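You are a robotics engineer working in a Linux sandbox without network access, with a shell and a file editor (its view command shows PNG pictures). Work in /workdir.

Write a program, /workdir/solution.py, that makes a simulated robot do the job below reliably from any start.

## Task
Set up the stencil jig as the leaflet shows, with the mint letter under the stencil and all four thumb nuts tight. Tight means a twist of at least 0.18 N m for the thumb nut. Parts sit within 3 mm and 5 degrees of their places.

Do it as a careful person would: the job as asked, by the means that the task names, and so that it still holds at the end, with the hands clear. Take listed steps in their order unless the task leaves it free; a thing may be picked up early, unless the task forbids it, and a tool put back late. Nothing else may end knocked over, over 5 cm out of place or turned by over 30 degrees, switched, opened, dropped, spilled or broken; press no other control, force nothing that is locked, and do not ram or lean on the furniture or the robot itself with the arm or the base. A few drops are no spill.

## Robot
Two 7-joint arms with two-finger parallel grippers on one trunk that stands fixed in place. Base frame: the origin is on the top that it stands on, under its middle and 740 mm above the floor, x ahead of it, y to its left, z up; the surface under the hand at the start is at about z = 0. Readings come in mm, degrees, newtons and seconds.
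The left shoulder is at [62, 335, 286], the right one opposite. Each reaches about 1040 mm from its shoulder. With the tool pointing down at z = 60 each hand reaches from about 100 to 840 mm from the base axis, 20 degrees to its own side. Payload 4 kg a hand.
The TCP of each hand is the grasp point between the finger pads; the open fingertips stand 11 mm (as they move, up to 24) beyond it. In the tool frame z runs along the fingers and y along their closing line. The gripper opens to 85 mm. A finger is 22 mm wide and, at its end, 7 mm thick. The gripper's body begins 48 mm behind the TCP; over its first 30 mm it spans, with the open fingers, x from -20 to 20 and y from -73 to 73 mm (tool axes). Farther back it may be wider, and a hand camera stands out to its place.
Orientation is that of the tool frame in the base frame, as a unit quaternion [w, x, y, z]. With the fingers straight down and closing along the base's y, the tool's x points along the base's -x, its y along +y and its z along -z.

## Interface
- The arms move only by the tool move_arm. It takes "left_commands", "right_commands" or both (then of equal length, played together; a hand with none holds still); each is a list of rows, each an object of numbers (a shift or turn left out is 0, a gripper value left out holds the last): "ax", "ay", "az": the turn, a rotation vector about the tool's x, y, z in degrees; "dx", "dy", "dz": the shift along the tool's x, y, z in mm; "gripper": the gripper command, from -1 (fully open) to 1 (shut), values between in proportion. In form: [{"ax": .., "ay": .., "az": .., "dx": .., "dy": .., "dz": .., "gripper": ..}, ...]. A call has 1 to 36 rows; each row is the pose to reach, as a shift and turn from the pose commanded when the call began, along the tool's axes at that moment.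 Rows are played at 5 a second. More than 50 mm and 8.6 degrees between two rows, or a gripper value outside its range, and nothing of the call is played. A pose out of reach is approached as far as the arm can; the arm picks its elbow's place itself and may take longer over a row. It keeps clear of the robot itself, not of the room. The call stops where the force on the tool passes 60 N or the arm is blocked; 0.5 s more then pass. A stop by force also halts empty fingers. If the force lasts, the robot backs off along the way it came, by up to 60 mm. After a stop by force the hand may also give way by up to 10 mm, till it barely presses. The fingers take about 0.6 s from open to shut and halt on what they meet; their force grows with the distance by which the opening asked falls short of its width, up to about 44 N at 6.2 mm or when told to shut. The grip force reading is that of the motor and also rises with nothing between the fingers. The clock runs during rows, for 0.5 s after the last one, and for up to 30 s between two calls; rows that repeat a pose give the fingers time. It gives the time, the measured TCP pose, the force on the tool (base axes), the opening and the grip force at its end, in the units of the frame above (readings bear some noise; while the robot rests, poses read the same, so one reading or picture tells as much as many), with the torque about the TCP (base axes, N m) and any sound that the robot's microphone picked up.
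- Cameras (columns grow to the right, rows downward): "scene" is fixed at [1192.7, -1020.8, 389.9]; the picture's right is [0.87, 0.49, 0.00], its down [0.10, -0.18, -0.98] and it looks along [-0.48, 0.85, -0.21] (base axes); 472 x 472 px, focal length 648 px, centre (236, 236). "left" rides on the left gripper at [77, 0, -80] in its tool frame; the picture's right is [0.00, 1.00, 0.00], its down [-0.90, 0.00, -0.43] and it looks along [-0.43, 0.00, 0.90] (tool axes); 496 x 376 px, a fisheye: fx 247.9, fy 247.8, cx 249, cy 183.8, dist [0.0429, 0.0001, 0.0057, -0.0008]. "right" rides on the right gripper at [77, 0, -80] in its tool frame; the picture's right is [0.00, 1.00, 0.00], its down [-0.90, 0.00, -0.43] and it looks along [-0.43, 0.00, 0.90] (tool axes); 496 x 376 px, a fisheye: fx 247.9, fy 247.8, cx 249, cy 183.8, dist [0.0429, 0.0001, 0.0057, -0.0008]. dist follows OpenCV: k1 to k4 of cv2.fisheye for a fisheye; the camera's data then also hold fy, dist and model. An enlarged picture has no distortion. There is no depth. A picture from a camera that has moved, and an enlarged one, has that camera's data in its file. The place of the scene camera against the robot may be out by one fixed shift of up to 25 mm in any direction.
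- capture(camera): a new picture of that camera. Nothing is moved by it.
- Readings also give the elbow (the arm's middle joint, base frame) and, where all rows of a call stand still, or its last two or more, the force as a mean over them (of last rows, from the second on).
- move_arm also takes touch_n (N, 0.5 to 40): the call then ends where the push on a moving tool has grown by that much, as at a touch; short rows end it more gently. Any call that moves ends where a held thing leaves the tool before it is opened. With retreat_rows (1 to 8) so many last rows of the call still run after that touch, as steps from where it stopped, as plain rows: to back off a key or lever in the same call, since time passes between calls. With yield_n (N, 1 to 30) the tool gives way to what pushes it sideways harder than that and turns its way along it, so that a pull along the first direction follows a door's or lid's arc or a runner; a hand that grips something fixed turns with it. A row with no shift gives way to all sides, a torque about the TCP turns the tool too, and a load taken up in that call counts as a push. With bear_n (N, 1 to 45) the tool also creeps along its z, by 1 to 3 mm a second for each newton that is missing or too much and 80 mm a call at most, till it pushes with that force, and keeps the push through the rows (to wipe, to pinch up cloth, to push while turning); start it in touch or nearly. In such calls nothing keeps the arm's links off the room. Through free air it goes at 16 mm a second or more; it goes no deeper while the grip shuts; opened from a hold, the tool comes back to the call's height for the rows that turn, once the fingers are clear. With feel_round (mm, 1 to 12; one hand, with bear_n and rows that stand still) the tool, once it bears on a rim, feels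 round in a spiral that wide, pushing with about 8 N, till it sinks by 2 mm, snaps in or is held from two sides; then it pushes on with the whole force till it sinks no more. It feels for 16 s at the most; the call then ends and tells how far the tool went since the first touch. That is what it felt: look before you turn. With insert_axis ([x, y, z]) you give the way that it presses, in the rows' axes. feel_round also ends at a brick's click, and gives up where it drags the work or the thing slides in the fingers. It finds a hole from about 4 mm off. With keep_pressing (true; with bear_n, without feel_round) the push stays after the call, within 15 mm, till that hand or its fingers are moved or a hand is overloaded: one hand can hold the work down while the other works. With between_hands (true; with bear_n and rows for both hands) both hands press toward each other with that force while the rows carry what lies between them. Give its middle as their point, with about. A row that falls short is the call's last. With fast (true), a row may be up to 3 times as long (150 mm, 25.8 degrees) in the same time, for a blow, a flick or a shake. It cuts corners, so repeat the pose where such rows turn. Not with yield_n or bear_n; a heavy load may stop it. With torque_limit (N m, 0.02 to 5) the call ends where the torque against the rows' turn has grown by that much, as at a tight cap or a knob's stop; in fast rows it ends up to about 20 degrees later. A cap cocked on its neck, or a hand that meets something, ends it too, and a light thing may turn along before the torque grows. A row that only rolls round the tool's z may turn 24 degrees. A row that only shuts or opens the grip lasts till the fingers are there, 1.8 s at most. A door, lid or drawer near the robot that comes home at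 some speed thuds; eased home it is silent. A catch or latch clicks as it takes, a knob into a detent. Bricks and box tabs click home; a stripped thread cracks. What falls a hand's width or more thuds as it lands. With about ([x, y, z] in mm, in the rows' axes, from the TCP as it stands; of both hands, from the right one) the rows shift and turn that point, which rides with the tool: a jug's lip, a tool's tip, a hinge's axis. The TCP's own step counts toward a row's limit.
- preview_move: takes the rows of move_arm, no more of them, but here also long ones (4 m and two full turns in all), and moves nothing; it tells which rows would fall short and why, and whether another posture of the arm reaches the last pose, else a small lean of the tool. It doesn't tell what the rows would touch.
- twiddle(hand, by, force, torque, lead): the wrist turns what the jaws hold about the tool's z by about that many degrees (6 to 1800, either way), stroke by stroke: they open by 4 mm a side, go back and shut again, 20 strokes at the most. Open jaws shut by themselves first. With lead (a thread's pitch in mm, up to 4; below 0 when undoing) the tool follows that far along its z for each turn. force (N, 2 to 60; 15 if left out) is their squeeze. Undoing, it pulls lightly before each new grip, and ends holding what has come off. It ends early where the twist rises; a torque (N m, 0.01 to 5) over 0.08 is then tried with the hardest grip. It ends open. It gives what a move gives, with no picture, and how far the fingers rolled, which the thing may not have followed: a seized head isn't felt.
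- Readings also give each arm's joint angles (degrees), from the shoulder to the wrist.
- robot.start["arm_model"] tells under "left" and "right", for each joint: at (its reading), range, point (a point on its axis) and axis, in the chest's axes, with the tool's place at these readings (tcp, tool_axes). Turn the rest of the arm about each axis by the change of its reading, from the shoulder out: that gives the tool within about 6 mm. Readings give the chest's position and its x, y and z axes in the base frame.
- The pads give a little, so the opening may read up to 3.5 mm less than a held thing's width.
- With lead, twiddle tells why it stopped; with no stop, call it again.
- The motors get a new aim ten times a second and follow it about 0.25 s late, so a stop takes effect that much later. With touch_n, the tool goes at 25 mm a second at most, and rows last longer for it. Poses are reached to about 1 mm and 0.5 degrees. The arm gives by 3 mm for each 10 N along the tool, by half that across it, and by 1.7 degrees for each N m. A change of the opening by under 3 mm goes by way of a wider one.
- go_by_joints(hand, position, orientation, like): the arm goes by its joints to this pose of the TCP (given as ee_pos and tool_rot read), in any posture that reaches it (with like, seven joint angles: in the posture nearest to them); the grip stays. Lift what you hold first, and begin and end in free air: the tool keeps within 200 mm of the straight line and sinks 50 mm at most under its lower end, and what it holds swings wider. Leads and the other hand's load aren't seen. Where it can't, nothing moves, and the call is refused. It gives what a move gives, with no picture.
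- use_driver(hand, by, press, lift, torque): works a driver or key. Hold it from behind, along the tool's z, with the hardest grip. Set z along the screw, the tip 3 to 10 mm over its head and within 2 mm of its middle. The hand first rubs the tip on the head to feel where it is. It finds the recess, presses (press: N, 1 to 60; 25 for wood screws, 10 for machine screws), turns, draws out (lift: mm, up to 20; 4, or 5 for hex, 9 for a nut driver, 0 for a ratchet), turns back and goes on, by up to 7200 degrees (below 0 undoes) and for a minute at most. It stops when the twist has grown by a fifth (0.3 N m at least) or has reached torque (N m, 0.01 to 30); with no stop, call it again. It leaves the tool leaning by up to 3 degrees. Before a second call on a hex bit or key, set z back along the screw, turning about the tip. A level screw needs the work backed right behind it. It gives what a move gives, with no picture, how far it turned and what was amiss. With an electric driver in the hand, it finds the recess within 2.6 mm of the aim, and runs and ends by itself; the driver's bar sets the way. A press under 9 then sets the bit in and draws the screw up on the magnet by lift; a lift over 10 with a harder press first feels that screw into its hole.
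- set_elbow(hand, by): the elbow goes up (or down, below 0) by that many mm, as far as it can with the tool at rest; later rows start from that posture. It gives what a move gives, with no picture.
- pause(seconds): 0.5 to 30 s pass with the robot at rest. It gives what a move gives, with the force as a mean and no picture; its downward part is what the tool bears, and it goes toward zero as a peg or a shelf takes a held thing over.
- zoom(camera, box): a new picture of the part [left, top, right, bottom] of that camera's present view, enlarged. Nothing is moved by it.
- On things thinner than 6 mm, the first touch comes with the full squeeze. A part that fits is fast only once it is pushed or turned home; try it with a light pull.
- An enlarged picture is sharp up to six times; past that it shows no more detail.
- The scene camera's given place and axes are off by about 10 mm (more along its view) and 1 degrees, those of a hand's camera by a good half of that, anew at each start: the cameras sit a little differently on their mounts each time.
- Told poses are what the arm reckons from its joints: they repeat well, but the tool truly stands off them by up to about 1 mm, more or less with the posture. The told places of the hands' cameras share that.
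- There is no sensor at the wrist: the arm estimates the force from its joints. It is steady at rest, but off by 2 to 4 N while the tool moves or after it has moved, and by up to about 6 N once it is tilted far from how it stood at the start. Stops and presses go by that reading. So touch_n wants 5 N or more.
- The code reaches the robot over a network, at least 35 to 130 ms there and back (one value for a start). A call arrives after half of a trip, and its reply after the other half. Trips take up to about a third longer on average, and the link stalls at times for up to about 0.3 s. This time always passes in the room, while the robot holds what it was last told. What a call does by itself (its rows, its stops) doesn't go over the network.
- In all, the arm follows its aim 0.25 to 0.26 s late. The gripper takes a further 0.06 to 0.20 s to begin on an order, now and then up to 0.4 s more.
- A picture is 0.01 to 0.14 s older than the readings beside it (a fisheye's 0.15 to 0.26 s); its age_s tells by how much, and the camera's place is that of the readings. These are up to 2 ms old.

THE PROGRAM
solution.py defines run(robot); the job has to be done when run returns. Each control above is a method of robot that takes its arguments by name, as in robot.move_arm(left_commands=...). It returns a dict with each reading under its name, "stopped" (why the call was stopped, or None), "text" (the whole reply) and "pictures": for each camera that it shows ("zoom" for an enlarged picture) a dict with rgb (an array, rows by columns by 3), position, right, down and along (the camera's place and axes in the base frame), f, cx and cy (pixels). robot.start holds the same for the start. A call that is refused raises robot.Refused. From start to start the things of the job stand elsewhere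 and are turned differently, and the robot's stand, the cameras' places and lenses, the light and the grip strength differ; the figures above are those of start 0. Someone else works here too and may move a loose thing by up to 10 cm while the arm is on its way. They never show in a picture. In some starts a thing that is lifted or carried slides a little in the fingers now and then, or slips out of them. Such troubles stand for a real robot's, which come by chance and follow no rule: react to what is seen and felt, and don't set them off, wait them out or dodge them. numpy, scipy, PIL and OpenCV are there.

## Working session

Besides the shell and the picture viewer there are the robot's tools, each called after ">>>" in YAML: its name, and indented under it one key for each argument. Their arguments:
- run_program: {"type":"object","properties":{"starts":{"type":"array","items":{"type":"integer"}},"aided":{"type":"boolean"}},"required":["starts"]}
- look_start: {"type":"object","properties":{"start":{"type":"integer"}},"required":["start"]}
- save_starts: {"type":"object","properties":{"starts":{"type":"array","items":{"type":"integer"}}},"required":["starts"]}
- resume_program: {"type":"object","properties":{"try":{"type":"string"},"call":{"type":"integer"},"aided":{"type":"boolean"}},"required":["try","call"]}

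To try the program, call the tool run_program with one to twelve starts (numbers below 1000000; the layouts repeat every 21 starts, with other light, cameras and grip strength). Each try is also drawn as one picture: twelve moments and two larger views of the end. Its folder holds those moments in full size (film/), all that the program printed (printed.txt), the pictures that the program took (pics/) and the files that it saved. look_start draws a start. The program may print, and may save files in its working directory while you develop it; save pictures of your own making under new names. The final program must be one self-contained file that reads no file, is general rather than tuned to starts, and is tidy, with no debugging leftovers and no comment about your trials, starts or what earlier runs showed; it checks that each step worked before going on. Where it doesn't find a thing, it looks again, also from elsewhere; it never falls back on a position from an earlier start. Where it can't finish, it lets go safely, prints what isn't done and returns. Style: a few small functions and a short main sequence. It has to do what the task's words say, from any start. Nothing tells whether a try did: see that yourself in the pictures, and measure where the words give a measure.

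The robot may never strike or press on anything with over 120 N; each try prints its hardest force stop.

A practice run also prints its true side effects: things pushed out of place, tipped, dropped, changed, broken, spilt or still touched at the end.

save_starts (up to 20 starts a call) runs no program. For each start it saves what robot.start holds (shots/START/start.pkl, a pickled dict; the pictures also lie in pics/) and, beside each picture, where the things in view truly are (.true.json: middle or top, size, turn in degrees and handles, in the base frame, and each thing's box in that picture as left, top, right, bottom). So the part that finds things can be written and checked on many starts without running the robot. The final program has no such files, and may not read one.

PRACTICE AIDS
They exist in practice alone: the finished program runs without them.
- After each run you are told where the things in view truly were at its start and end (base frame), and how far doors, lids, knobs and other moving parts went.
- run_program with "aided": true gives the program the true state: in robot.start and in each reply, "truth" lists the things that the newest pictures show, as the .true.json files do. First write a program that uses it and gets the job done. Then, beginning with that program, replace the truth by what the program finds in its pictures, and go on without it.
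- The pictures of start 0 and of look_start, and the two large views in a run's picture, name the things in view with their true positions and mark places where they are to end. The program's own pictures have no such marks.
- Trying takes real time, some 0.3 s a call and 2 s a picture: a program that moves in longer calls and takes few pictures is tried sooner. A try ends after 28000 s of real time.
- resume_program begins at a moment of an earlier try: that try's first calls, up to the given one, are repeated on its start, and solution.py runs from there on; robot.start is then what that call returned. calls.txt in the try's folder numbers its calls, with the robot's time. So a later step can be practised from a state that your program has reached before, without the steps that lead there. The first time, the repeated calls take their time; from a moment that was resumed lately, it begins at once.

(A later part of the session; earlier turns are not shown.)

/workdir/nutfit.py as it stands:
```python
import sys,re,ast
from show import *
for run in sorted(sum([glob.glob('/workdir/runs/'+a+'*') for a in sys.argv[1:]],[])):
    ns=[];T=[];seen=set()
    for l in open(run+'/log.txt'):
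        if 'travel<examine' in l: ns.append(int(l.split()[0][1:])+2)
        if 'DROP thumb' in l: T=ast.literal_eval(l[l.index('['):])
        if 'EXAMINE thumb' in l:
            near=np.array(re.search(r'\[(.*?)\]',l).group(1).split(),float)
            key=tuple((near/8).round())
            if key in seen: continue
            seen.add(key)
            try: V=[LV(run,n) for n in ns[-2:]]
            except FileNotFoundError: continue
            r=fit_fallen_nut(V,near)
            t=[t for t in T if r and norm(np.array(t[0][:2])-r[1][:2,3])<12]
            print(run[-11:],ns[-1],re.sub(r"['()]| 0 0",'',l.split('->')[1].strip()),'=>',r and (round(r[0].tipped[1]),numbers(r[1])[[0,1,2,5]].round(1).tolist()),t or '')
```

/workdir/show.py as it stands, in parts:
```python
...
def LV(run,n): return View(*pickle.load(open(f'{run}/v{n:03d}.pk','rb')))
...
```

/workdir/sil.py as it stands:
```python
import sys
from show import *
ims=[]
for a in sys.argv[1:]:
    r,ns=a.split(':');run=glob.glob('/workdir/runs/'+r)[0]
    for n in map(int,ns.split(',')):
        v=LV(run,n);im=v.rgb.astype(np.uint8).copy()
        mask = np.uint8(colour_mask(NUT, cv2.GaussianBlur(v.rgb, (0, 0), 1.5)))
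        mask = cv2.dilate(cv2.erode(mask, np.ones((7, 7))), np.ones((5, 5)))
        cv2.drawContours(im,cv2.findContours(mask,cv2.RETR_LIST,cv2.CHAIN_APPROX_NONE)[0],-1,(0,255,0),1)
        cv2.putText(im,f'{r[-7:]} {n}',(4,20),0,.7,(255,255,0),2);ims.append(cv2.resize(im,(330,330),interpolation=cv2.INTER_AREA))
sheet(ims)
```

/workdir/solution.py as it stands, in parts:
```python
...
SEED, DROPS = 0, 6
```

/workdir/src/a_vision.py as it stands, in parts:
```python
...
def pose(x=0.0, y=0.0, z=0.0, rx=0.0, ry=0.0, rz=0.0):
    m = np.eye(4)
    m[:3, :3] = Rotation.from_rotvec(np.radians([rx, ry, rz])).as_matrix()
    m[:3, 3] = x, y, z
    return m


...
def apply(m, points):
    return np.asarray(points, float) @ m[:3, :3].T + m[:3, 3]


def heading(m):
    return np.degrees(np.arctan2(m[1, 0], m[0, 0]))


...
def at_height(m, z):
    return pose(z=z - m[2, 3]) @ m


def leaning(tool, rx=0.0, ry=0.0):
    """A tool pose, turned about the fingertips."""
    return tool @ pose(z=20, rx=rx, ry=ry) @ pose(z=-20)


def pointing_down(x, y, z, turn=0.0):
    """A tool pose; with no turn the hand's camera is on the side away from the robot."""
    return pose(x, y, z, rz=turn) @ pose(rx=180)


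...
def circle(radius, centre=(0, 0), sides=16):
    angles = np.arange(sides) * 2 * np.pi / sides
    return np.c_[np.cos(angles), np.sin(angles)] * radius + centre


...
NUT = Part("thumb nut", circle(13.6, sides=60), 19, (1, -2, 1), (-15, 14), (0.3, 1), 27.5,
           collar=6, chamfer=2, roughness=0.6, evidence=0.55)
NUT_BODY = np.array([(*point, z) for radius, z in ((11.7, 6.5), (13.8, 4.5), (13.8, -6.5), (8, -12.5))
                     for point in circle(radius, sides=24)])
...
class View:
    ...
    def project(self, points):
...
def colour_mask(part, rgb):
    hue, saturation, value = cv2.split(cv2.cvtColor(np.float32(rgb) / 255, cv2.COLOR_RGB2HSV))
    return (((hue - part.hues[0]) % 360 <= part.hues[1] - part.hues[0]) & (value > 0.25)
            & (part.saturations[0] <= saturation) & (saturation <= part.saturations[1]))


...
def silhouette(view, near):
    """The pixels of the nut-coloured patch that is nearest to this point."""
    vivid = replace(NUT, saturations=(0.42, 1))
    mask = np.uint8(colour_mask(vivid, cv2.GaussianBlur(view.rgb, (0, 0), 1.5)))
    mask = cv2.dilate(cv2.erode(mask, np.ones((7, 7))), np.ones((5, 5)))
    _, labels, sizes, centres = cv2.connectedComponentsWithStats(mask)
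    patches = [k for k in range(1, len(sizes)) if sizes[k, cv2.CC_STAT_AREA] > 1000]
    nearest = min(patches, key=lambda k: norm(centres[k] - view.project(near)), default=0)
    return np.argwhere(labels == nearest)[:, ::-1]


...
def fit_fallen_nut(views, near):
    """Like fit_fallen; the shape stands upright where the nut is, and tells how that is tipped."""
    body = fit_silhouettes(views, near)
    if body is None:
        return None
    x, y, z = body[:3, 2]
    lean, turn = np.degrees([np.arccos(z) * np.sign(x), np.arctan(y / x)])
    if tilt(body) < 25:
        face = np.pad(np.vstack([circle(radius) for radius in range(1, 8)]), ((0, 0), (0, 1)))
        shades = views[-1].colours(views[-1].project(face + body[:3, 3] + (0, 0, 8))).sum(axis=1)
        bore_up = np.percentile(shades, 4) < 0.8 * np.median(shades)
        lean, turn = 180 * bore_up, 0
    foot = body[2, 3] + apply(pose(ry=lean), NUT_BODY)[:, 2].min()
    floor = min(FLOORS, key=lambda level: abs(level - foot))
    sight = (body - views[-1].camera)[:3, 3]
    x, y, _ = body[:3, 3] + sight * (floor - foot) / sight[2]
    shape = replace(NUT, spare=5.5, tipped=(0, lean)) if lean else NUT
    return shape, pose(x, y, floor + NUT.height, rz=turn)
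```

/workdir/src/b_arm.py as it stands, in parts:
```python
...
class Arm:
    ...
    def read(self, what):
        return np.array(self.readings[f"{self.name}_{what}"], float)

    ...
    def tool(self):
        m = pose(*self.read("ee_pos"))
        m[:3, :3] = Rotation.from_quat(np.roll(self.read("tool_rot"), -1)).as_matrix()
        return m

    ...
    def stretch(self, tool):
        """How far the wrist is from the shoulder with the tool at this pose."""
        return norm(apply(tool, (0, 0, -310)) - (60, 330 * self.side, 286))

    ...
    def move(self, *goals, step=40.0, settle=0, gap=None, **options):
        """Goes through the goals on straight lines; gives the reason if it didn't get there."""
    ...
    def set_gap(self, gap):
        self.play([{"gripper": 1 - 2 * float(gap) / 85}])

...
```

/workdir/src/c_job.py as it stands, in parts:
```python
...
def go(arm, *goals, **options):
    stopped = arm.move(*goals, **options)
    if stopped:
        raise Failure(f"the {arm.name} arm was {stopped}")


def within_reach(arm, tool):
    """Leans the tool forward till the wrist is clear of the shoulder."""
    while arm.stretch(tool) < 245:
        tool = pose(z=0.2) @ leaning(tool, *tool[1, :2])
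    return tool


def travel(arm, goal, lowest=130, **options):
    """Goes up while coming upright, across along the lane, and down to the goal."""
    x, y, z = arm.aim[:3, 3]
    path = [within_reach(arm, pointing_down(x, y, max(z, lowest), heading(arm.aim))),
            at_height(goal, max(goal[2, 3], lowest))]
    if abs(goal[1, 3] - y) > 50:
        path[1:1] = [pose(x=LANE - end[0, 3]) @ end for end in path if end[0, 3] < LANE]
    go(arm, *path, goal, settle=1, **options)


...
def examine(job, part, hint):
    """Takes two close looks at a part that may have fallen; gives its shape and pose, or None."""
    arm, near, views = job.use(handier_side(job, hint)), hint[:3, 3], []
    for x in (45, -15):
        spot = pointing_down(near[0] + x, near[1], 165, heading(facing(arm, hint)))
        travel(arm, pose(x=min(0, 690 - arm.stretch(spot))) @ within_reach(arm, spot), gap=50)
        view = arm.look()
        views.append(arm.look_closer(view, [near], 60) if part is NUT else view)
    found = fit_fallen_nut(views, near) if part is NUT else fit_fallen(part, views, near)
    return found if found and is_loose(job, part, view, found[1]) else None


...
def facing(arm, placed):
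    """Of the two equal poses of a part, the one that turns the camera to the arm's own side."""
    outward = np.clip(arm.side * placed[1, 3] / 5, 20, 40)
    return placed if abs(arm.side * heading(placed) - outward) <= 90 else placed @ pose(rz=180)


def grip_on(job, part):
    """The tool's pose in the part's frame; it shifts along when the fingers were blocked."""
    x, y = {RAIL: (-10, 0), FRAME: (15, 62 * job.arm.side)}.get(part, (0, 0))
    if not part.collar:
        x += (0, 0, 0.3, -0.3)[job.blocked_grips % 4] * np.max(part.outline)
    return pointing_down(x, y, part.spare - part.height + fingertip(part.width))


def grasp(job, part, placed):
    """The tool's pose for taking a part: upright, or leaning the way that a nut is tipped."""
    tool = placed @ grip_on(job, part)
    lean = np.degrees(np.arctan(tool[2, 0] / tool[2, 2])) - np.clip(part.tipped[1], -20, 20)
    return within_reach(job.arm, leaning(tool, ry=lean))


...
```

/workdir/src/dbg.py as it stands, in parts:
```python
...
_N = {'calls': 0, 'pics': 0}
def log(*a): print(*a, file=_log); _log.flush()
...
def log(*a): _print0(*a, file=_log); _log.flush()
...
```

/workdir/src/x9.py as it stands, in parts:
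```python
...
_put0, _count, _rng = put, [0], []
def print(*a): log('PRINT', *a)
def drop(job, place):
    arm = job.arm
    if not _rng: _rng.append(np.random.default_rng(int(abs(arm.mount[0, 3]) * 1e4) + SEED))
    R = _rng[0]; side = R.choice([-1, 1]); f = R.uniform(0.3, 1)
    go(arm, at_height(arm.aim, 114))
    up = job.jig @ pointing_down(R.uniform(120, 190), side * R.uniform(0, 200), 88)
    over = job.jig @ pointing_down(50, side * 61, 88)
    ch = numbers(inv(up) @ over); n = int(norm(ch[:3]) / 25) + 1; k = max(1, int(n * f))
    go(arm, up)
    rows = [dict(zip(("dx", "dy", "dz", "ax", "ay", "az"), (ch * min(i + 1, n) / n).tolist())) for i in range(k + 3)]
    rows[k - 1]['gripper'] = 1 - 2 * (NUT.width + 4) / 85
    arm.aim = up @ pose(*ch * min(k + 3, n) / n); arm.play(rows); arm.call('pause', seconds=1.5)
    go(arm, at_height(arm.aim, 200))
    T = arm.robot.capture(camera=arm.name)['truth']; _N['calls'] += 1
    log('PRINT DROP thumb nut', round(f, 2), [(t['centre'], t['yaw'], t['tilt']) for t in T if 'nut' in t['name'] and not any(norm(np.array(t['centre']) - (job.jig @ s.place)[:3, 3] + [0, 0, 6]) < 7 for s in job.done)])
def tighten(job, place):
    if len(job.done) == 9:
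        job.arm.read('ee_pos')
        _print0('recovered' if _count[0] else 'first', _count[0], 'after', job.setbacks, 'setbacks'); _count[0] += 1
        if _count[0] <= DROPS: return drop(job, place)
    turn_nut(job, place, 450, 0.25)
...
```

```bash
cd /workdir; python3 - <<'E'
def edit(f,pairs):
    s=open(f).read()
    for old,new in pairs:
        assert s.count(old)==1,(s.count(old),old)
        s=s.replace(old,new)
    open(f,'w').write(s)
edit('src/c_job.py',[
('''    lean = np.degrees(np.arctan(tool[2, 0] / tool[2, 2])) - np.clip(part.tipped[1], -20, 20)
    return within_reach(job.arm, leaning(tool, ry=lean))
''','''    upright = leaning(tool, ry=np.degrees(np.arctan(tool[2, 0] / tool[2, 2])))
    leant = leaning(upright, ry=-np.clip(part.tipped[1], -20, 20))
    return within_reach(job.arm, leant if job.arm.stretch(leant @ pose(z=-100)) < 715 else upright)
''')])
edit('src/x9.py',[
('''def tighten(job, place):
    if len(job.done) == 9:
        job.arm.read('ee_pos')
''','''_ft0 = finds_thread
def finds_thread(job, place):
    return len(job.done) == 9 and _count[0] < DROPS or _ft0(job, place)
def tighten(job, place):
    if len(job.done) == 9:
'''),
('''    up = job.jig @ pointing_down(R.uniform(120, 190), side * R.uniform(0, 200), 88)
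    over = job.jig @ pointing_down(50, side * 61, 88)
''','''    up = job.jig @ pointing_down(R.uniform(60, 190), side * R.uniform(130, 230), 88)
    over = job.jig @ pointing_down(30, side * 50, 88)
''')])
E
(cat src/a_vision.py src/b_arm.py src/c_job.py src/dbg.py src/x9.py; echo "SEED, DROPS = 1, 6") > solution.py; python3 -c "import ast;ast.parse(open('solution.py').read())"
```

```text
(no output)
```

>>> run_program:
  starts: [0,2,6,12]
  aided: true

```text
start 0: the program ran to its end; ended at 990 s after 580 calls; force stops 0; side effects: none; picture: runs/027_start0/film.png
truly, at the start (base frame, mm): stencil jig middle [460.0, 70.0, 33.0], turned 90.0 degrees; side rail middle [459.0, 253.0, 9.0], turned 97.0 degrees; end stop middle [575.0, 438.0, 8.0], turned 95.0 degrees; side rail middle [441.0, 327.0, 9.0], turned 87.0 degrees; end stop middle [259.0, 350.0, 8.0], turned 119.0 degrees; small serif letter middle [485.0, -316.0, 9.0], turned 110.0 degrees; stencil frame middle [422.0, -158.0, 7.0], turned 92.0 degrees; thumb nut middle [662.0, -55.0, 10.0], turned 104.0 degrees; thumb nut middle [604.0, -102.0, 10.0], turned 75.0 degrees; thumb nut middle [614.0, 222.0, 10.0], turned 98.0 degrees; thumb nut middle [589.0, 282.0, 10.0], turned 74.0 degrees; leaflet middle [180.0, 0.0, 133.0], turned 96.0 degrees
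truly, at the end (base frame, mm): stencil jig middle [461.0, 70.0, 33.0], turned 90.0 degrees; side rail middle [461.0, 9.0, 35.0], turned 90.0 degrees; end stop middle [533.0, 71.0, 34.0], turned 90.0 degrees; side rail middle [462.0, 131.0, 35.0], turned 90.0 degrees; small serif letter middle [461.0, 71.0, 35.0], turned 90.0 degrees; stencil frame middle [461.0, 70.0, 51.0], turned 90.0 degrees; thumb nut middle [381.0, 10.0, 71.0], turned -174.0 degrees; thumb nut middle [541.0, 9.0, 71.0], turned -15.0 degrees; thumb nut middle [541.0, 131.0, 71.0], turned 13.0 degrees; thumb nut middle [381.0, 132.0, 71.0], turned -15.0 degrees
first 0 after 1 setbacks
recovered 1 after 3 setbacks
recovered 2 after 2 setbacks
recovered 3 after 3 setbacks
recovered 4 after 3 setbacks
recovered 5 after 1 setbacks
recovered 6 after 1 setbacks

start 2: the program ran to its end; ended at 960 s after 545 calls; force stops 0; side effects: none; picture: runs/027_start2/film.png
truly, at the start (base frame, mm): stencil jig middle [460.0, -30.0, 33.0], turned 90.0 degrees; side rail middle [482.0, 153.0, 9.0], turned 97.0 degrees; end stop middle [322.0, 334.0, 8.0], turned 69.0 degrees; side rail middle [455.0, 225.0, 9.0], turned 85.0 degrees; end stop middle [410.0, 324.0, 8.0], turned 76.0 degrees; small serif letter middle [508.0, -410.0, 9.0], turned 90.0 degrees; stencil frame middle [462.0, -253.0, 7.0], turned 90.0 degrees; thumb nut middle [601.0, -267.0, 10.0], turned 104.0 degrees; thumb nut middle [603.0, -29.0, 10.0], turned 84.0 degrees; thumb nut middle [641.0, 116.0, 10.0], turned 76.0 degrees; thumb nut middle [625.0, 220.0, 10.0], turned 125.0 degrees; leaflet middle [204.0, -14.0, 133.0], turned 87.0 degrees
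truly, at the end (base frame, mm): stencil jig middle [461.0, -29.0, 33.0], turned 90.0 degrees; side rail middle [461.0, -91.0, 35.0], turned 89.0 degrees; side rail middle [461.0, 31.0, 35.0], turned 90.0 degrees; end stop middle [532.0, -30.0, 34.0], turned 90.0 degrees; small serif letter middle [460.0, -29.0, 35.0], turned 90.0 degrees; stencil frame middle [461.0, -30.0, 51.0], turned 90.0 degrees; thumb nut middle [540.0, -91.0, 71.0], turned 14.0 degrees; thumb nut middle [380.0, -90.0, 71.0], turned -76.0 degrees; thumb nut middle [541.0, 31.0, 71.0], turned -15.0 degrees; thumb nut middle [381.0, 32.0, 71.0], turned 37.0 degrees
first 0 after 0 setbacks
recovered 1 after 6 setbacks
recovered 2 after 9 setbacks
recovered 3 after 1 setbacks
recovered 4 after 2 setbacks
recovered 5 after 3 setbacks
recovered 6 after 2 setbacks

start 6: the program ran to its end; ended at 971 s after 545 calls; force stops 0; side effects: none; picture: runs/027_start6/film.png
truly, at the start (base frame, mm): stencil jig middle [460.0, -130.0, 33.0], turned 90.0 degrees; side rail middle [426.0, 40.0, 9.0], turned 101.0 degrees; end stop middle [457.0, 244.0, 8.0], turned 74.0 degrees; side rail middle [443.0, 122.0, 9.0], turned 87.0 degrees; end stop middle [348.0, 239.0, 8.0], turned 103.0 degrees; small serif letter middle [476.0, -543.0, 9.0], turned 79.0 degrees; stencil frame middle [391.0, -352.0, 7.0], turned 93.0 degrees; thumb nut middle [652.0, -351.0, 10.0], turned 90.0 degrees; thumb nut middle [580.0, -336.0, 10.0], turned 73.0 degrees; thumb nut middle [635.0, -25.0, 10.0], turned 111.0 degrees; thumb nut middle [578.0, 99.0, 10.0], turned 112.0 degrees; leaflet middle [206.0, -28.0, 133.0], turned 87.0 degrees
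truly, at the end (base frame, mm): stencil jig middle [460.0, -130.0, 33.0], turned 90.0 degrees; side rail middle [460.0, -192.0, 35.0], turned 90.0 degrees; side rail middle [460.0, -70.0, 35.0], turned 90.0 degrees; end stop middle [532.0, -130.0, 34.0], turned 90.0 degrees; small serif letter middle [460.0, -130.0, 35.0], turned 90.0 degrees; stencil frame middle [459.0, -130.0, 51.0], turned 90.0 degrees; thumb nut middle [540.0, -192.0, 71.0], turned 2.0 degrees; thumb nut middle [380.0, -191.0, 71.0], turned -33.0 degrees; thumb nut middle [540.0, -70.0, 71.0], turned -118.0 degrees; thumb nut middle [380.0, -69.0, 71.0], turned 15.0 degrees
first 0 after 0 setbacks
recovered 1 after 1 setbacks
recovered 2 after 2 setbacks
recovered 3 after 2 setbacks
recovered 4 after 2 setbacks
recovered 5 after 2 setbacks
recovered 6 after 3 setbacks

start 12: the program ran to its end; ended at 648 s after 415 calls; force stops 0; side effects: none; picture: runs/027_start12/film.png
truly, at the start (base frame, mm): stencil jig middle [460.0, -30.0, 33.0], turned 90.0 degrees; side rail middle [446.0, 136.0, 9.0], turned 94.0 degrees; end stop middle [529.0, 293.0, 8.0], turned 52.0 degrees; side rail middle [459.0, 222.0, 9.0], turned 88.0 degrees; end stop middle [353.0, 307.0, 8.0], turned 82.0 degrees; small serif letter middle [412.0, -423.0, 9.0], turned 73.0 degrees; stencil frame middle [474.0, -256.0, 7.0], turned 89.0 degrees; thumb nut middle [632.0, -250.0, 10.0], turned 78.0 degrees; thumb nut middle [621.0, -64.0, 10.0], turned 80.0 degrees; thumb nut middle [654.0, 51.0, 10.0], turned 117.0 degrees; thumb nut middle [624.0, 143.0, 10.0], turned 61.0 degrees; leaflet middle [222.0, 26.0, 133.0], turned 92.0 degrees
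truly, at the end (base frame, mm): stencil jig middle [460.0, -29.0, 33.0], turned 90.0 degrees; side rail middle [460.0, -91.0, 35.0], turned 90.0 degrees; side rail middle [461.0, 32.0, 35.0], turned 90.0 degrees; small serif letter middle [460.0, -30.0, 35.0], turned 90.0 degrees; stencil frame middle [461.0, -30.0, 51.0], turned 90.0 degrees; thumb nut middle [540.0, -91.0, 71.0], turned -14.0 degrees; thumb nut middle [570.0, -276.0, 12.0], turned -172.0 degrees; thumb nut middle [540.0, 31.0, 71.0], turned 27.0 degrees; thumb nut middle [380.0, 32.0, 71.0], turned -26.0 degrees
first 0 after 0 setbacks
recovered 1 after 1 setbacks
LOST 2
```

```bash
cd /workdir; for s in 2 12; do echo "== $s"; grep "PRINT" runs/027_start$s/log.txt | sed 's/PRINT //; s/thumb nut//' | cut -c1-130 | uniq | head -36; done; grep PRINT runs/027_start0/log.txt | head -2 | cut -c1-150
```

```text
== 2
Setback: the right arm was at the end of its reach.
Setback: the right arm was stopped in row 9 (right hand): the held thing left the tool; the commanded pose is now the measured one
EXAMINE  [530 180 35] -> ('[0 180]', '[526.64 196.77 19 0 0 0]')
Setback: the  is askew in the fingers.
EXAMINE  [490 221 35] -> ('[0 86.8]', '[485.79 231.71 19 0 0 -49.55]')
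Setback: the  is askew in the fingers.
EXAMINE  [484 219 35] -> ('[0 0]', '[477 234.56 19 0 0 0]')
Setback: the left arm was at the end of its reach.
EXAMINE  [488 215 35] -> ('[0 0]', '[481.31 229.33 19 0 0 0]')
DROP  0.52 [([533.0, -143.0, 36.0], 107.0, 0)]
Setback: dropped.
EXAMINE  [532 -147 35] -> ('[0 0]', '[532.19 -142.98 45 0 0 0]')
DROP  0.73 [([511.0, -134.0, 40.0], -179.0, 90)]
Setback: dropped.
EXAMINE  [508 -137 35] -> ('[0 -88.9]', '[509.57 -136.01 45 0 0 89.52]')
Setback: the  is askew in the fingers.
EXAMINE  [494 -263 35] -> ('[0 0]', '[489.41 -276.1 19 0 0 0]')
DROP  0.56 [([513.0, 156.0, 10.0], 107.0, 180)]
Setback: dropped.
EXAMINE  [516 143 35] -> ('[0 180]', '[512.23 155.96 19 0 0 0]')
Setback: the  is askew in the fingers.
EXAMINE  [486 216 35] -> ('[0 88.16]', '[481.64 228.87 19 0 0 -49.43]')
Setback: the  is askew in the fingers.
EXAMINE  [484 219 35] -> ('[0 0]', '[477.25 233.6 19 0 0 0]')
DROP  0.97 [([520.0, -122.0, 40.0], -3.0, 90)]
Setback: dropped.
EXAMINE  [516 -128 35] -> ('[0 -88.52]', '[518.21 -124.32 45 0 0 87.39]')
Setback: the  is askew in the fingers.
EXAMINE  [496 -263 35] -> ('[0 0]', '[490.86 -276.1 19 0 0 0]')
== 12
DROP  0.79 [([516.0, -184.0, 10.0], 108.0, 0)]
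Setback: dropped.
EXAMINE  [520 -176 35] -> ('[0 0]', '[516.19 -182.68 19 0 0 0]')
DROP  0.34 [([570.0, -276.0, 12.0], -172.0, 45)]
Setback: dropped.
EXAMINE  [572 -263 35] -> None
EXAMINE  [296 197 35] -> None
EXAMINE  [566 -277 35] -> None
EXAMINE  [576 -267 35] -> None
EXAMINE  [574 -252 35] -> None
EXAMINE  [566 -285 35] -> None
Setback: no loose  can be found.
EXAMINE  [570 -262 35] -> None
EXAMINE  [566 -278 35] -> None
EXAMINE  [574 -252 35] -> None
EXAMINE  [576 -267 35] -> None
EXAMINE  [566 -285 35] -> None
Setback: no loose  can be found.
Setback: gave up.
Not done: 
PRINT Setback: the thumb nut is no longer where it was.
PRINT EXAMINE thumb nut [668 11 35] -> ('[0 0]', '[673.61 10.24 19 0 0 0]')
```

```bash
cd /workdir; export OMP_NUM_THREADS=1 OPENBLAS_NUM_THREADS=1; head -c 300 runs/027_start2/log.txt; echo; grep -n -B6 "end of its reach" runs/027_start2/log.txt | cut -c1-330; grep -B2 "EXAMINE thumb nut \[572 -263" runs/027_start12/log.txt | cut -c1-100
```

```text
#1 t1.3 l get_ready<persist [400.4 225.5 380.3 0 0 180] F [1.1 3.3 -1.3] T [-0.5 0.27 -0.02] gap 85.1 0.1  
#2 t9.3 l get_ready<persist [430.2 379.9 379.9 -0.1 0.2 -0.1] F [-1.3 4.5 -2] T [-0.61 -0.02 0.03] gap 85.1 0.0 {'position': [430.0, 380.0, 380.0], 'orientation': [0, 1, 0, 0], 'like': [0, 10,
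252-    fit jig follow_jig<inspect [241, 242] [459.94 -29.4 26 0 0 -0.36] d [0.07 -0.08 0 0 0 -0.02] 0.98
253-#243 t442.9 r line_up<put [380.5 -90 96.5 -0.1 0 -0.5] F [-0.5 -1.7 -0.4] T [0.19 -0.04 0.05] gap 27.2 32.8  
254-    fit thumb nut inspect<inspect [244, 245] [379.99 -89.88 88 0.03 0.1 -0.46] d [-0.06 0.24 0 0.03 0.28 0] 0.81
255-    fit jig follow_jig<inspect [244, 245] [459.89 -29.43 26 0 0 -0.36] d [-0.05 -0.03 0 0 0 -0] 0.95
256-#246 t443.8 r drop<tighten [379.9 -90 113.8 -0.1 0 -0.5] F [0.1 0.1 -1.8] T [-0.01 -0.06 0.09] gap 27.2 32.6  
257-#247 t447.6 r drop<tighten [587.9 164.7 113.6 0.1 -0.2 -0.5] F [0.7 -0.7 0.6] T [0.14 0.16 -0.08] gap 27.2 32.7  ['right hand out of reach, approached as far as the arm can: row 10 (row 10: joint 4 at its end (1 is at the shoulder); short by 33.0 mm and 0.0 degrees)']
258:PRINT Setback: the right arm was at the end of its reach.
259-#248 t449.1 r travel<put_back [586.9 163.3 136.7 0.3 -0.7 -0.5] F [-0.4 -0.5 -0.2] T [0.04 -0.1 0.07] gap 27.2 32.9  ['right hand out of reach, approached as far as the arm can: row 2 (row 2: joint 4 at its end (1 is at the shoulder); short by 24.0 mm and 0.0 degrees)']
260:PRINT Setback: the right arm was at the end of its reach.
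261-#249 t450.1 r travel<put_back [585 162 147.4 0.5 -0.7 -0.5] F [-1.1 -0.4 -0.4] T [0.01 -0.17 0.09] gap 27.2 32.5  ['right hand out of reach, approached as far as the arm can: row 1 (row 1: joint 4 at its end (1 is at the shoulder); short by 12.0 mm and 0.0 degrees)']
262:PRINT Setback: the right arm was at the end of its reach.
--
317-    fit jig follow_jig<inspect [309, 310] [460.35 -29.85 26 0 0 -0.19] d [-0.74 0.33 0 0 0 0.06] 0.97
318-#311 t559.5 l line_up<put [380.2 -90.8 95.3 -0 -0.1 -0.2] F [-1.6 0.8 -1.2] T [-0.2 -0.11 -0.03] gap 28.0 32.8  
319-    fit thumb nut inspect<inspect [312, 313] [380.64 -90.41 87.9 -0.1 0.29 -0.23] d [0.19 -0.02 0 -0.07 -0.03 0] 0.78
320-    fit jig follow_jig<inspect [312, 313] [460.4 -29.85 26 0 0 -0.22] d [0.05 -0.01 0 0 0 -0.03] 0.92
321-#314 t560.5 l drop<tighten [380.3 -91.3 114.3 -0 -0.1 -0.2] F [-1.3 2.7 0.9] T [-0.43 0.08 -0.06] gap 28.0 32.4  
322-#315 t562.7 l drop<tighten [528.7 -221.5 114.7 -0.2 -0.2 -0.2] F [0 2.1 -0.7] T [-0.35 0.27 -0.12] gap 28.0 32.6  ['left hand out of reach, approached as far as the arm can: row 6 (row 6: joint 4 at its end (1 is at the shoulder); short by 5.0 mm and 0.0 degrees)']
323:PRINT Setback: the left arm was at the end of its reach.
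324-#316 t564.1 l travel<put_back [527.1 -219.7 136.9 -0.3 -0.7 -0.2] F [-0.2 1.6 0.6] T [-0.36 0.23 0.01] gap 28.0 33.4  ['left hand out of reach, approached as far as the arm can: row 2 (row 2: joint 4 at its end (1 is at the shoulder); short by 23.0 mm and 0.0 degrees)']
325:PRINT Setback: the left arm was at the end of its reach.
326-#317 t565.1 l travel<put_back [525.9 -218.4 147.2 -0.6 -0.7 -0.2] F [-0.1 1.3 -0.3] T [-0.2 0.04 0.08] gap 28.0 32.6  ['left hand out of reach, approached as far as the arm can: row 1 (row 1: joint 4 at its end (1 is at the shoulder); short by 12.0 mm and 0.0 degrees)']
327:PRINT Setback: the left arm was at the end of its reach.
#279 t487.5 r travel<examine [617.1 -262.3 164.5 0 0.1 -0.1] F [0.9 0.2 -0.7] T [-0.05 0.11 0.02] ga
#282 t489.2 r travel<examine [557.6 -262.4 164.9 -0 0 0] F [1.9 -0.9 -1.3] T [0.11 0.28 0.04] gap 50
PRINT EXAMINE thumb nut [572 -263 35] -> None
```

```bash
cd /workdir; export OMP_NUM_THREADS=1 OPENBLAS_NUM_THREADS=1; python3 sil.py 027_start12:281,284 025_start2:400,522; python3 - <<'E'
from show import *
run='/workdir/runs/027_start12';views=[LV(run,281),LV(run,284)];near=np.array([572,-263,35.])
directions = circle(1, sides=24).T
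extents = np.array([(silhouette(view, near) @ directions).max(axis=0) for view in views])
def misses(values):
    body = apply(pose(*values), NUT_BODY)
    expected = np.array([(view.project(body) @ directions).max(axis=0) for view in views])
    return ((expected - extents) * NUT.width / 2 / extents.mean(axis=1)[:, None]).ravel()
for angle in (20,80):
  for turn in circle(angle,sides=6):
    r=least_squares(misses, [*near, *turn], loss="soft_l1", f_scale=0.3, max_nfev=30)
    print(r.x.round(1),round(r.cost,1),np.median(abs(r.fun)).round(2))
E
```

```text
[ 566.3 -276.6    3.8   23.7    3.2] 22.0 0.77
[ 567.3 -275.7    5.9   -7.    11.8] 18.7 0.53
[ 567.3 -275.7    5.9   -7.    11.7] 18.7 0.53
[ 567.3 -275.7    5.9   -7.    11.8] 18.7 0.54
[ 567.3 -275.7    6.    -6.9   11.7] 18.7 0.54
[ 567.3 -275.7    5.9   -7.    11.8] 18.7 0.53
[ 567.2 -276.4    4.7   62.5   49.1] 18.9 0.79
[ 567.3 -276.2    3.9   32.6   83.5] 18.2 0.85
[ 567.5 -276.1    4.4    7.1   64.3] 18.7 0.65
[ 567.5 -275.1    5.4  -44.5   30.7] 21.9 0.73
[ 563.6 -274.8    1.2  -53.1  -86.7] 20.4 1.16
[ 565.6 -276.3    2.9   47.6 -109.3] 21.1 0.77
```

View /workdir/v/a.png

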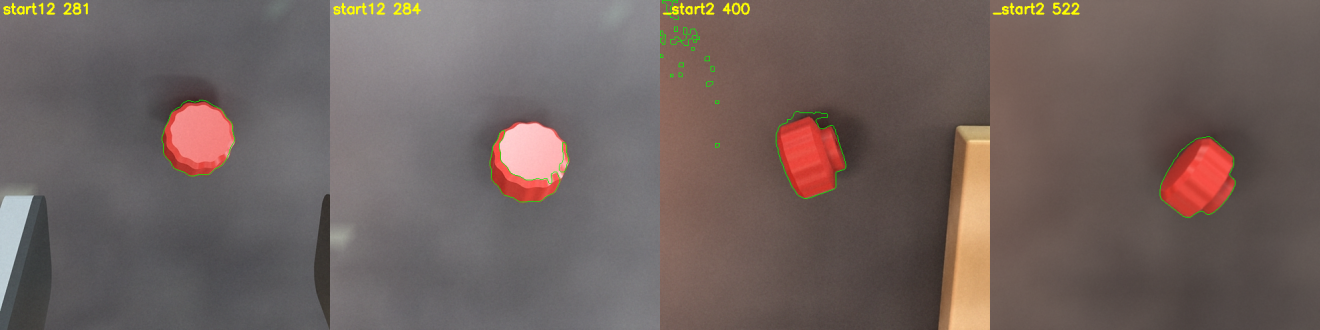

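```bash
cd /workdir; export OMP_NUM_THREADS=1 OPENBLAS_NUM_THREADS=1; python3 nutfit.py 025 026 027 023 024 > v/before.txt; python3 - <<'E'
def edit(f,pairs):
    s=open(f).read()
    for old,new in pairs:
        assert s.count(old)==1,(s.count(old),old)
        s=s.replace(old,new)
    open(f,'w').write(s)
edit('src/a_vision.py',[
('''    vivid = replace(NUT, saturations=(0.42, 1))
    mask = np.uint8(colour_mask(vivid, cv2.GaussianBlur(view.rgb, (0, 0), 1.5)))
''','''    rgb = cv2.GaussianBlur(view.rgb, (0, 0), 1.5)
    glare = rgb[..., 0] > 225
    mask = np.uint8(colour_mask(replace(NUT, saturations=(np.where(glare, 0.16, 0.42), 1)), rgb))
''')])
edit('src/c_job.py',[
('''def travel(arm, goal''','''def hovering(arm, x, y, z, turn):
    """A tool pose in free air, at this place or as near to it as the arm reaches with ease."""
    tool = pointing_down(x, y, z, turn)
    return pose(x=min(0, 690 - arm.stretch(tool))) @ within_reach(arm, tool)


def travel(arm, goal'''),
('''    path = [within_reach(arm, pointing_down(x, y, max(z, lowest), heading(arm.aim))),
''','''    path = [hovering(arm, x, y, max(z, lowest), heading(arm.aim)),
'''),
('''        spot = pointing_down(near[0] + x, near[1], 165, heading(facing(arm, hint)))
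        travel(arm, pose(x=min(0, 690 - arm.stretch(spot))) @ within_reach(arm, spot), gap=50)
''','''        travel(arm, hovering(arm, near[0] + x, near[1], 165, heading(facing(arm, hint))), gap=50)
'''),
('''    """The tool's pose for taking a part: upright, or leaning the way that a nut is tipped."""
    tool = placed @ grip_on(job, part)
''','''    """The tool's pose for taking a part; it leans the way that a nut is tipped, or to reach far."""
    arm, tool = job.arm, placed @ grip_on(job, part)
'''),
('''    leant = leaning(upright, ry=-np.clip(part.tipped[1], -20, 20))
    return within_reach(job.arm, leant if job.arm.stretch(leant @ pose(z=-100)) < 715 else upright)
''','''    options = [leaning(upright, ry=-np.clip(part.tipped[1], -20, 20))]
    options += [leaning(upright, *upright[1, :2] * angle) for angle in (0, -3, -9, -15)]
    return within_reach(arm, min(options, key=lambda m: max(715, arm.stretch(m @ pose(z=-100)))))
''')])
E
python3 nutfit.py 025 026 027 023 024 > v/after.txt; wc -l v/after.txt; diff v/before.txt v/after.txt | cut -c1-170 | grep '^[<>]'
```

```text
82 v/after.txt
< 027_start12 284 None => None 
> 027_start12 284 None => (-133, [570.3, -275.4, 19.0, -5.8]) [([570.0, -276.0, 12.0], -172.0, 45)]
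< 027_start12 304 None => None 
< 027_start12 326 None => None 
< 027_start12 334 None => None 
< 027_start12 348 None => None 
> 027_start12 304 None => (56, [571.5, -275.8, 19.0, -0.0]) [([570.0, -276.0, 12.0], -172.0, 45)]
> 027_start12 326 None => (-130, [570.1, -275.3, 19.0, -7.1]) [([570.0, -276.0, 12.0], -172.0, 45)]
> 027_start12 334 None => (56, [571.8, -275.6, 19.0, -3.7]) [([570.0, -276.0, 12.0], -172.0, 45)]
> 027_start12 348 None => (-133, [570.2, -275.6, 19.0, -5.3]) [([570.0, -276.0, 12.0], -172.0, 45)]
```

```bash
cd /workdir; export OMP_NUM_THREADS=1 OPENBLAS_NUM_THREADS=1; python3 - <<'E'
s=open('src/a_vision.py').read()
old='''    x, y, z = body[:3, 2]
'''
new='''    x, y, z = body[:3, 2] * np.sign(body[2, 2] + 0.35)    # it can't rest on the edge of its face
'''
assert s.count(old)==1
open('src/a_vision.py','w').write(s.replace(old,new))
s=open('src/x9.py').read()
old='''    up = job.jig @ pointing_down(R.uniform(60, 190)'''
new='''    if _count[0] == 4:    # sets it down far out
        far = pointing_down(712, arm.side * 15, 27); far = leaning(far, *far[1, :2] * -8)
        go(arm, at_height(far, 114)); arm.move(pose(z=2) @ far, step=8, settle=1); arm.set_gap(40); arm.move(arm.aim @ pose(z=-40)); arm.move(pose(-100, 0, 80) @ arm.aim)
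        T = arm.robot.capture(camera=arm.name)['truth']; _N['calls'] += 1
        return log('PRINT DROP thumb nut far', [(t['centre'], t['yaw'], t['tilt']) for t in T if 'nut' in t['name'] and t['centre'][0] > 600])
'''+old
open('src/x9.py','w').write(s.replace(old,new).replace("    go(arm, up)\n","    arm.move(up)\n"))
E
(cat src/a_vision.py src/b_arm.py src/c_job.py src/dbg.py src/x9.py; echo "SEED, DROPS = 1, 6") > solution.py; python3 -c "import ast;ast.parse(open('solution.py').read())"
```

```text
(no output)
```

>>> run_program:
  starts: [12,9,16]
  aided: true

```text
start 12: the program ran to its end; ended at 756 s after 459 calls; force stops 0; side effects: st nut1 on the floor; picture: runs/028_start12/film.png
truly, at the start (base frame, mm): stencil jig middle [460.0, -30.0, 33.0], turned 90.0 degrees; side rail middle [446.0, 136.0, 9.0], turned 94.0 degrees; end stop middle [529.0, 293.0, 8.0], turned 52.0 degrees; side rail middle [459.0, 222.0, 9.0], turned 88.0 degrees; end stop middle [353.0, 307.0, 8.0], turned 82.0 degrees; small serif letter middle [412.0, -423.0, 9.0], turned 73.0 degrees; stencil frame middle [474.0, -256.0, 7.0], turned 89.0 degrees; thumb nut middle [632.0, -250.0, 10.0], turned 78.0 degrees; thumb nut middle [621.0, -64.0, 10.0], turned 80.0 degrees; thumb nut middle [654.0, 51.0, 10.0], turned 117.0 degrees; thumb nut middle [624.0, 143.0, 10.0], turned 61.0 degrees; leaflet middle [222.0, 26.0, 133.0], turned 92.0 degrees
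truly, at the end (base frame, mm): stencil jig middle [460.0, -30.0, 33.0], turned 90.0 degrees; side rail middle [460.0, -91.0, 35.0], turned 90.0 degrees; side rail middle [460.0, 30.0, 35.0], turned 90.0 degrees; small serif letter middle [460.0, -31.0, 35.0], turned 90.0 degrees; stencil frame middle [460.0, -31.0, 51.0], turned 90.0 degrees; thumb nut middle [540.0, -91.0, 71.0], turned -15.0 degrees; thumb nut middle [540.0, 31.0, 71.0], turned 27.0 degrees; thumb nut middle [380.0, 31.0, 71.0], turned -28.0 degrees
first 0 after 0 setbacks
recovered 1 after 1 setbacks
recovered 2 after 1 setbacks
recovered 3 after 3 setbacks
LOST 4

start 9: the program ran to its end; ended at 571 s after 328 calls; force stops 0; side effects: st nut1 on the floor; picture: runs/028_start9/film.png
truly, at the start (base frame, mm): stencil jig middle [460.0, 70.0, 33.0], turned 90.0 degrees; side rail middle [471.0, 240.0, 9.0], turned 94.0 degrees; end stop middle [460.0, 411.0, 8.0], turned 114.0 degrees; side rail middle [341.0, 304.0, 9.0], turned 89.0 degrees; end stop middle [263.0, 372.0, 8.0], turned 58.0 degrees; small serif letter middle [434.0, -299.0, 9.0], turned 82.0 degrees; stencil frame middle [445.0, -151.0, 7.0], turned 91.0 degrees; thumb nut middle [588.0, -172.0, 10.0], turned 95.0 degrees; thumb nut middle [619.0, -101.0, 10.0], turned 76.0 degrees; thumb nut middle [660.0, 172.0, 10.0], turned 91.0 degrees; thumb nut middle [624.0, 283.0, 10.0], turned 119.0 degrees; leaflet middle [209.0, -46.0, 133.0], turned 87.0 degrees
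truly, at the end (base frame, mm): stencil jig middle [461.0, 70.0, 33.0], turned 90.0 degrees; side rail middle [460.0, 9.0, 35.0], turned 90.0 degrees; side rail middle [460.0, 131.0, 35.0], turned 90.0 degrees; small serif letter middle [461.0, 70.0, 35.0], turned 90.0 degrees; stencil frame middle [461.0, 70.0, 51.0], turned 90.0 degrees; thumb nut middle [541.0, 9.0, 71.0], turned 8.0 degrees; thumb nut middle [346.0, -716.0, -728.0], turned -69.0 degrees; thumb nut middle [541.0, 131.0, 71.0], turned 1.0 degrees; thumb nut middle [381.0, 132.0, 71.0], turned 27.0 degrees
first 0 after 0 setbacks
LOST 1

start 16: the program ran to its end; ended at 922 s after 538 calls; force stops 0; side effects: st nut2 on the floor; picture: runs/028_start16/film.png
truly, at the start (base frame, mm): stencil jig middle [460.0, -130.0, 33.0], turned 90.0 degrees; side rail middle [440.0, 42.0, 9.0], turned 90.0 degrees; end stop middle [528.0, 212.0, 8.0], turned 61.0 degrees; side rail middle [464.0, 113.0, 9.0], turned 92.0 degrees; end stop middle [341.0, 207.0, 8.0], turned 75.0 degrees; small serif letter middle [428.0, -502.0, 9.0], turned 70.0 degrees; stencil frame middle [476.0, -345.0, 7.0], turned 92.0 degrees; thumb nut middle [624.0, -315.0, 10.0], turned 128.0 degrees; thumb nut middle [619.0, -212.0, 10.0], turned 77.0 degrees; thumb nut middle [655.0, -37.0, 10.0], turned 73.0 degrees; thumb nut middle [649.0, 72.0, 10.0], turned 112.0 degrees; leaflet middle [191.0, -13.0, 133.0], turned 88.0 degrees
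truly, at the end (base frame, mm): stencil jig middle [461.0, -129.0, 33.0], turned 90.0 degrees; side rail middle [461.0, -190.0, 35.0], turned 90.0 degrees; end stop middle [533.0, -130.0, 34.0], turned 90.0 degrees; side rail middle [461.0, -69.0, 35.0], turned 90.0 degrees; small serif letter middle [460.0, -129.0, 35.0], turned 90.0 degrees; stencil frame middle [462.0, -130.0, 51.0], turned 90.0 degrees; thumb nut middle [541.0, -191.0, 71.0], turned 39.0 degrees; thumb nut middle [381.0, -68.0, 71.0], turned -15.0 degrees; thumb nut middle [847.0, -2.0, -730.0], turned -156.0 degrees; thumb nut middle [541.0, -69.0, 71.0], turned 14.0 degrees
first 0 after 0 setbacks
recovered 1 after 3 setbacks
recovered 2 after 3 setbacks
recovered 3 after 3 setbacks
LOST 4
```

```bash
cd /workdir; for s in 12 9 16; do echo "== $s"; grep "PRINT" runs/028_start$s/log.txt | sed 's/PRINT //; s/thumb nut//' | cut -c1-130 | uniq | grep -v askew | head -20;  grep -B5 "nut far" runs/028_start$s/log.txt | cut -c1-170; done; grep -B3 "PRINT DROP" runs/028_start9/log.txt | cut -c1-200
```

```text
== 12
DROP  0.4 [([537.0, -187.0, 10.0], 75.0, 0)]
Setback: dropped.
EXAMINE  [538 -177 35] -> ('[0 0]', '[536.41 -186.01 19 0 0 0]')
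DROP  0.55 [([543.0, 194.0, 10.0], 169.0, 0)]
Setback: dropped.
EXAMINE  [544 179 35] -> ('[0 0]', '[542.35 192.9 19 0 0 0]')
DROP  0.38 [([516.0, -248.0, 10.0], -116.0, 180)]
Setback: dropped.
EXAMINE  [520 -232 35] -> ('[0 180]', '[515.38 -248.15 19 0 0 0]')
EXAMINE  [490 -278 35] -> ('[0 90.63]', '[486.26 -291.06 19 0 0 47.91]')
EXAMINE  [484 -278 35] -> ('[0 0]', '[476.76 -292.66 19 0 0 0]')
DROP  far [([757.0, 56.0, -730.0], 28.0, 180)]
Setback: dropped.
EXAMINE  [292 159 35] -> None
Setback: no loose  can be found.
Setback: gave up.
Not done: 
#375 t633.8 r drop<tighten [709.2 -15.4 113.7 -0.4 -8 -0.1] F [0.3 0.2 -0.2] T [0.04 -0.07 0.1] gap 27.6 25.2  
#376 t636.8 r drop<tighten [709.9 -15.2 29.1 -0.4 -8 -0.1] F [2.6 0.5 1] T [-0.15 0.41 0.1] gap 27.6 24.2  
#377 t637.7 r set_gap<drop [709.9 -15.2 29.6 -0.1 -8.4 -0.1] F [2.4 0.2 1.2] T [-0.09 0.36 0.03] gap 39.5 0.1  ['heard: thud']
#378 t638.7 r drop<tighten [703.9 -15 69.3 -0 -8.5 -0.1] F [1.1 0.2 -1.4] T [-0.08 0.05 0.06] gap 39.5 0.1  ['heard: thud']
#379 t640.2 r drop<tighten [604.2 -15.6 149.3 -0.1 -8.1 -0] F [1.8 1.6 -0.4] T [-0.32 0.11 -0.02] gap 39.5 0.1  
PRINT DROP thumb nut far [([757.0, 56.0, -730.0], 28.0, 180)]
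== 9
DROP  0.86 [([346.0, -731.0, -723.0], 59.0, 30)]
Setback: dropped.
Setback: no loose  can be found.
Setback: gave up.
Not done: 
== 16
Setback: the  is no longer where it was.
EXAMINE  [618 -205 35] -> ('[0 0]', '[619.51 -210.88 19 0 0 0]')
DROP  0.98 [([506.0, -57.0, 67.0], 76.0, 0)]
Setback: dropped.
EXAMINE  [498 -43 35] -> ('[0 0]', '[505.78 -55.65 76 0 0 0]')
Setback: the fingers don't get round the .
EXAMINE  [504 45 35] -> ('[0 43.77]', '[500.69 57.99 19 0 0 81.65]')
EXAMINE  [484 -376 35] -> ('[0 0]', '[477.11 -390.76 19 0 0 0]')
DROP  0.56 [([514.0, 9.0, 10.0], -66.0, 180)]
Setback: dropped.
EXAMINE  [518 0 35] -> ('[0 180]', '[514.19 9.49 19 0 0 0]')
EXAMINE  [482 -370 35] -> ('[0 90.23]', '[476.84 -382.06 19 0 0 58.44]')
EXAMINE  [484 -376 35] -> ('[0 0]', '[477.49 -390.34 19 0 0 0]')
DROP  0.65 [([570.0, -292.0, 10.0], 117.0, 180)]
Setback: dropped.
EXAMINE  [570 -280 35] -> ('[0 180]', '[570.12 -290.61 19 0 0 0]')
EXAMINE  [482 -368 35] -> ('[0 89.54]', '[477.68 -381.28 19 0 0 50.12]')
EXAMINE  [484 -376 35] -> ('[0 0]', '[477.17 -390.28 19 0 0 0]')
DROP  far [([847.0, -2.0, -730.0], -156.0, 0)]
Setback: dropped.
#460 t803.8 r drop<tighten [708.5 -14.4 112.9 -0 -7.7 -0] F [-0.4 -1.5 0.9] T [0.07 -0.06 0.02] gap 27.6 30.5  
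#461 t806.8 r drop<tighten [709.1 -14.2 28.9 0.1 -7.8 0] F [1.2 -1.8 1] T [0.11 0.3 0.07] gap 27.6 30.8  
#462 t807.7 r set_gap<drop [709 -14.3 28.7 0.1 -7.8 0] F [1.2 -1.8 1.8] T [0.12 0.34 0.09] gap 40.4 0.0  ['heard: thud']
#463 t809.2 r drop<tighten [703.3 -14.9 67.5 0.2 -8 0.1] F [0.1 -1.2 1.3] T [0.16 0.07 0.18] gap 40.4 0.0  ['heard: thud']
#464 t811.4 r drop<tighten [603.5 -14.2 148.1 0.2 -8 0.1] F [-0.2 -0.4 2.2] T [-0.02 -0.03 -0.03] gap 40.4 0.0  
PRINT DROP thumb nut far [([847.0, -2.0, -730.0], -156.0, 0)]
#252 t453.9 r drop<tighten [491.7 21 113.7 -0.2 0 -0.3] F [1.1 0.9 -0.7] T [-0.19 0.18 0.18] gap 32.0 0.1  
#253 t456.0 r drop<tighten [491.8 21 113.7 -0.2 0 -0.3] F [0.9 0.6 -0.7] T [-0.15 0.1 0.14] gap 32.0 0.1 {'seconds': 1.5} 
#254 t457.2 r drop<tighten [491.6 20.6 200.1 -0.2 -0.1 -0.3] F [1.2 0.5 -0.4] T [-0.13 0.05 0.11] gap 32.0 0.1  ['heard: thud']
PRINT DROP thumb nut 0.86 [([346.0, -731.0, -723.0], 59.0, 30)]
```

```bash
cd /workdir; python3 - <<'E'
s=open('src/c_job.py').read()
old='''    options = [leaning(upright, ry=-np.clip(part.tipped[1], -20, 20))]
    options += [leaning(upright, *upright[1, :2] * angle) for angle in (0, -3, -9, -15)]
'''
new='''    options = (leaning(upright, ry=-np.clip(part.tipped[1], -20, 20)), upright,
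               leaning(upright, *upright[1, :2] * -3))
'''
assert s.count(old)==1
open('src/c_job.py','w').write(s.replace(old,new))
E
cat src/a_vision.py src/b_arm.py src/c_job.py src/dbg.py > solution.py; python3 -c "import ast;ast.parse(open('solution.py').read())"
```

```text
(no output)
```

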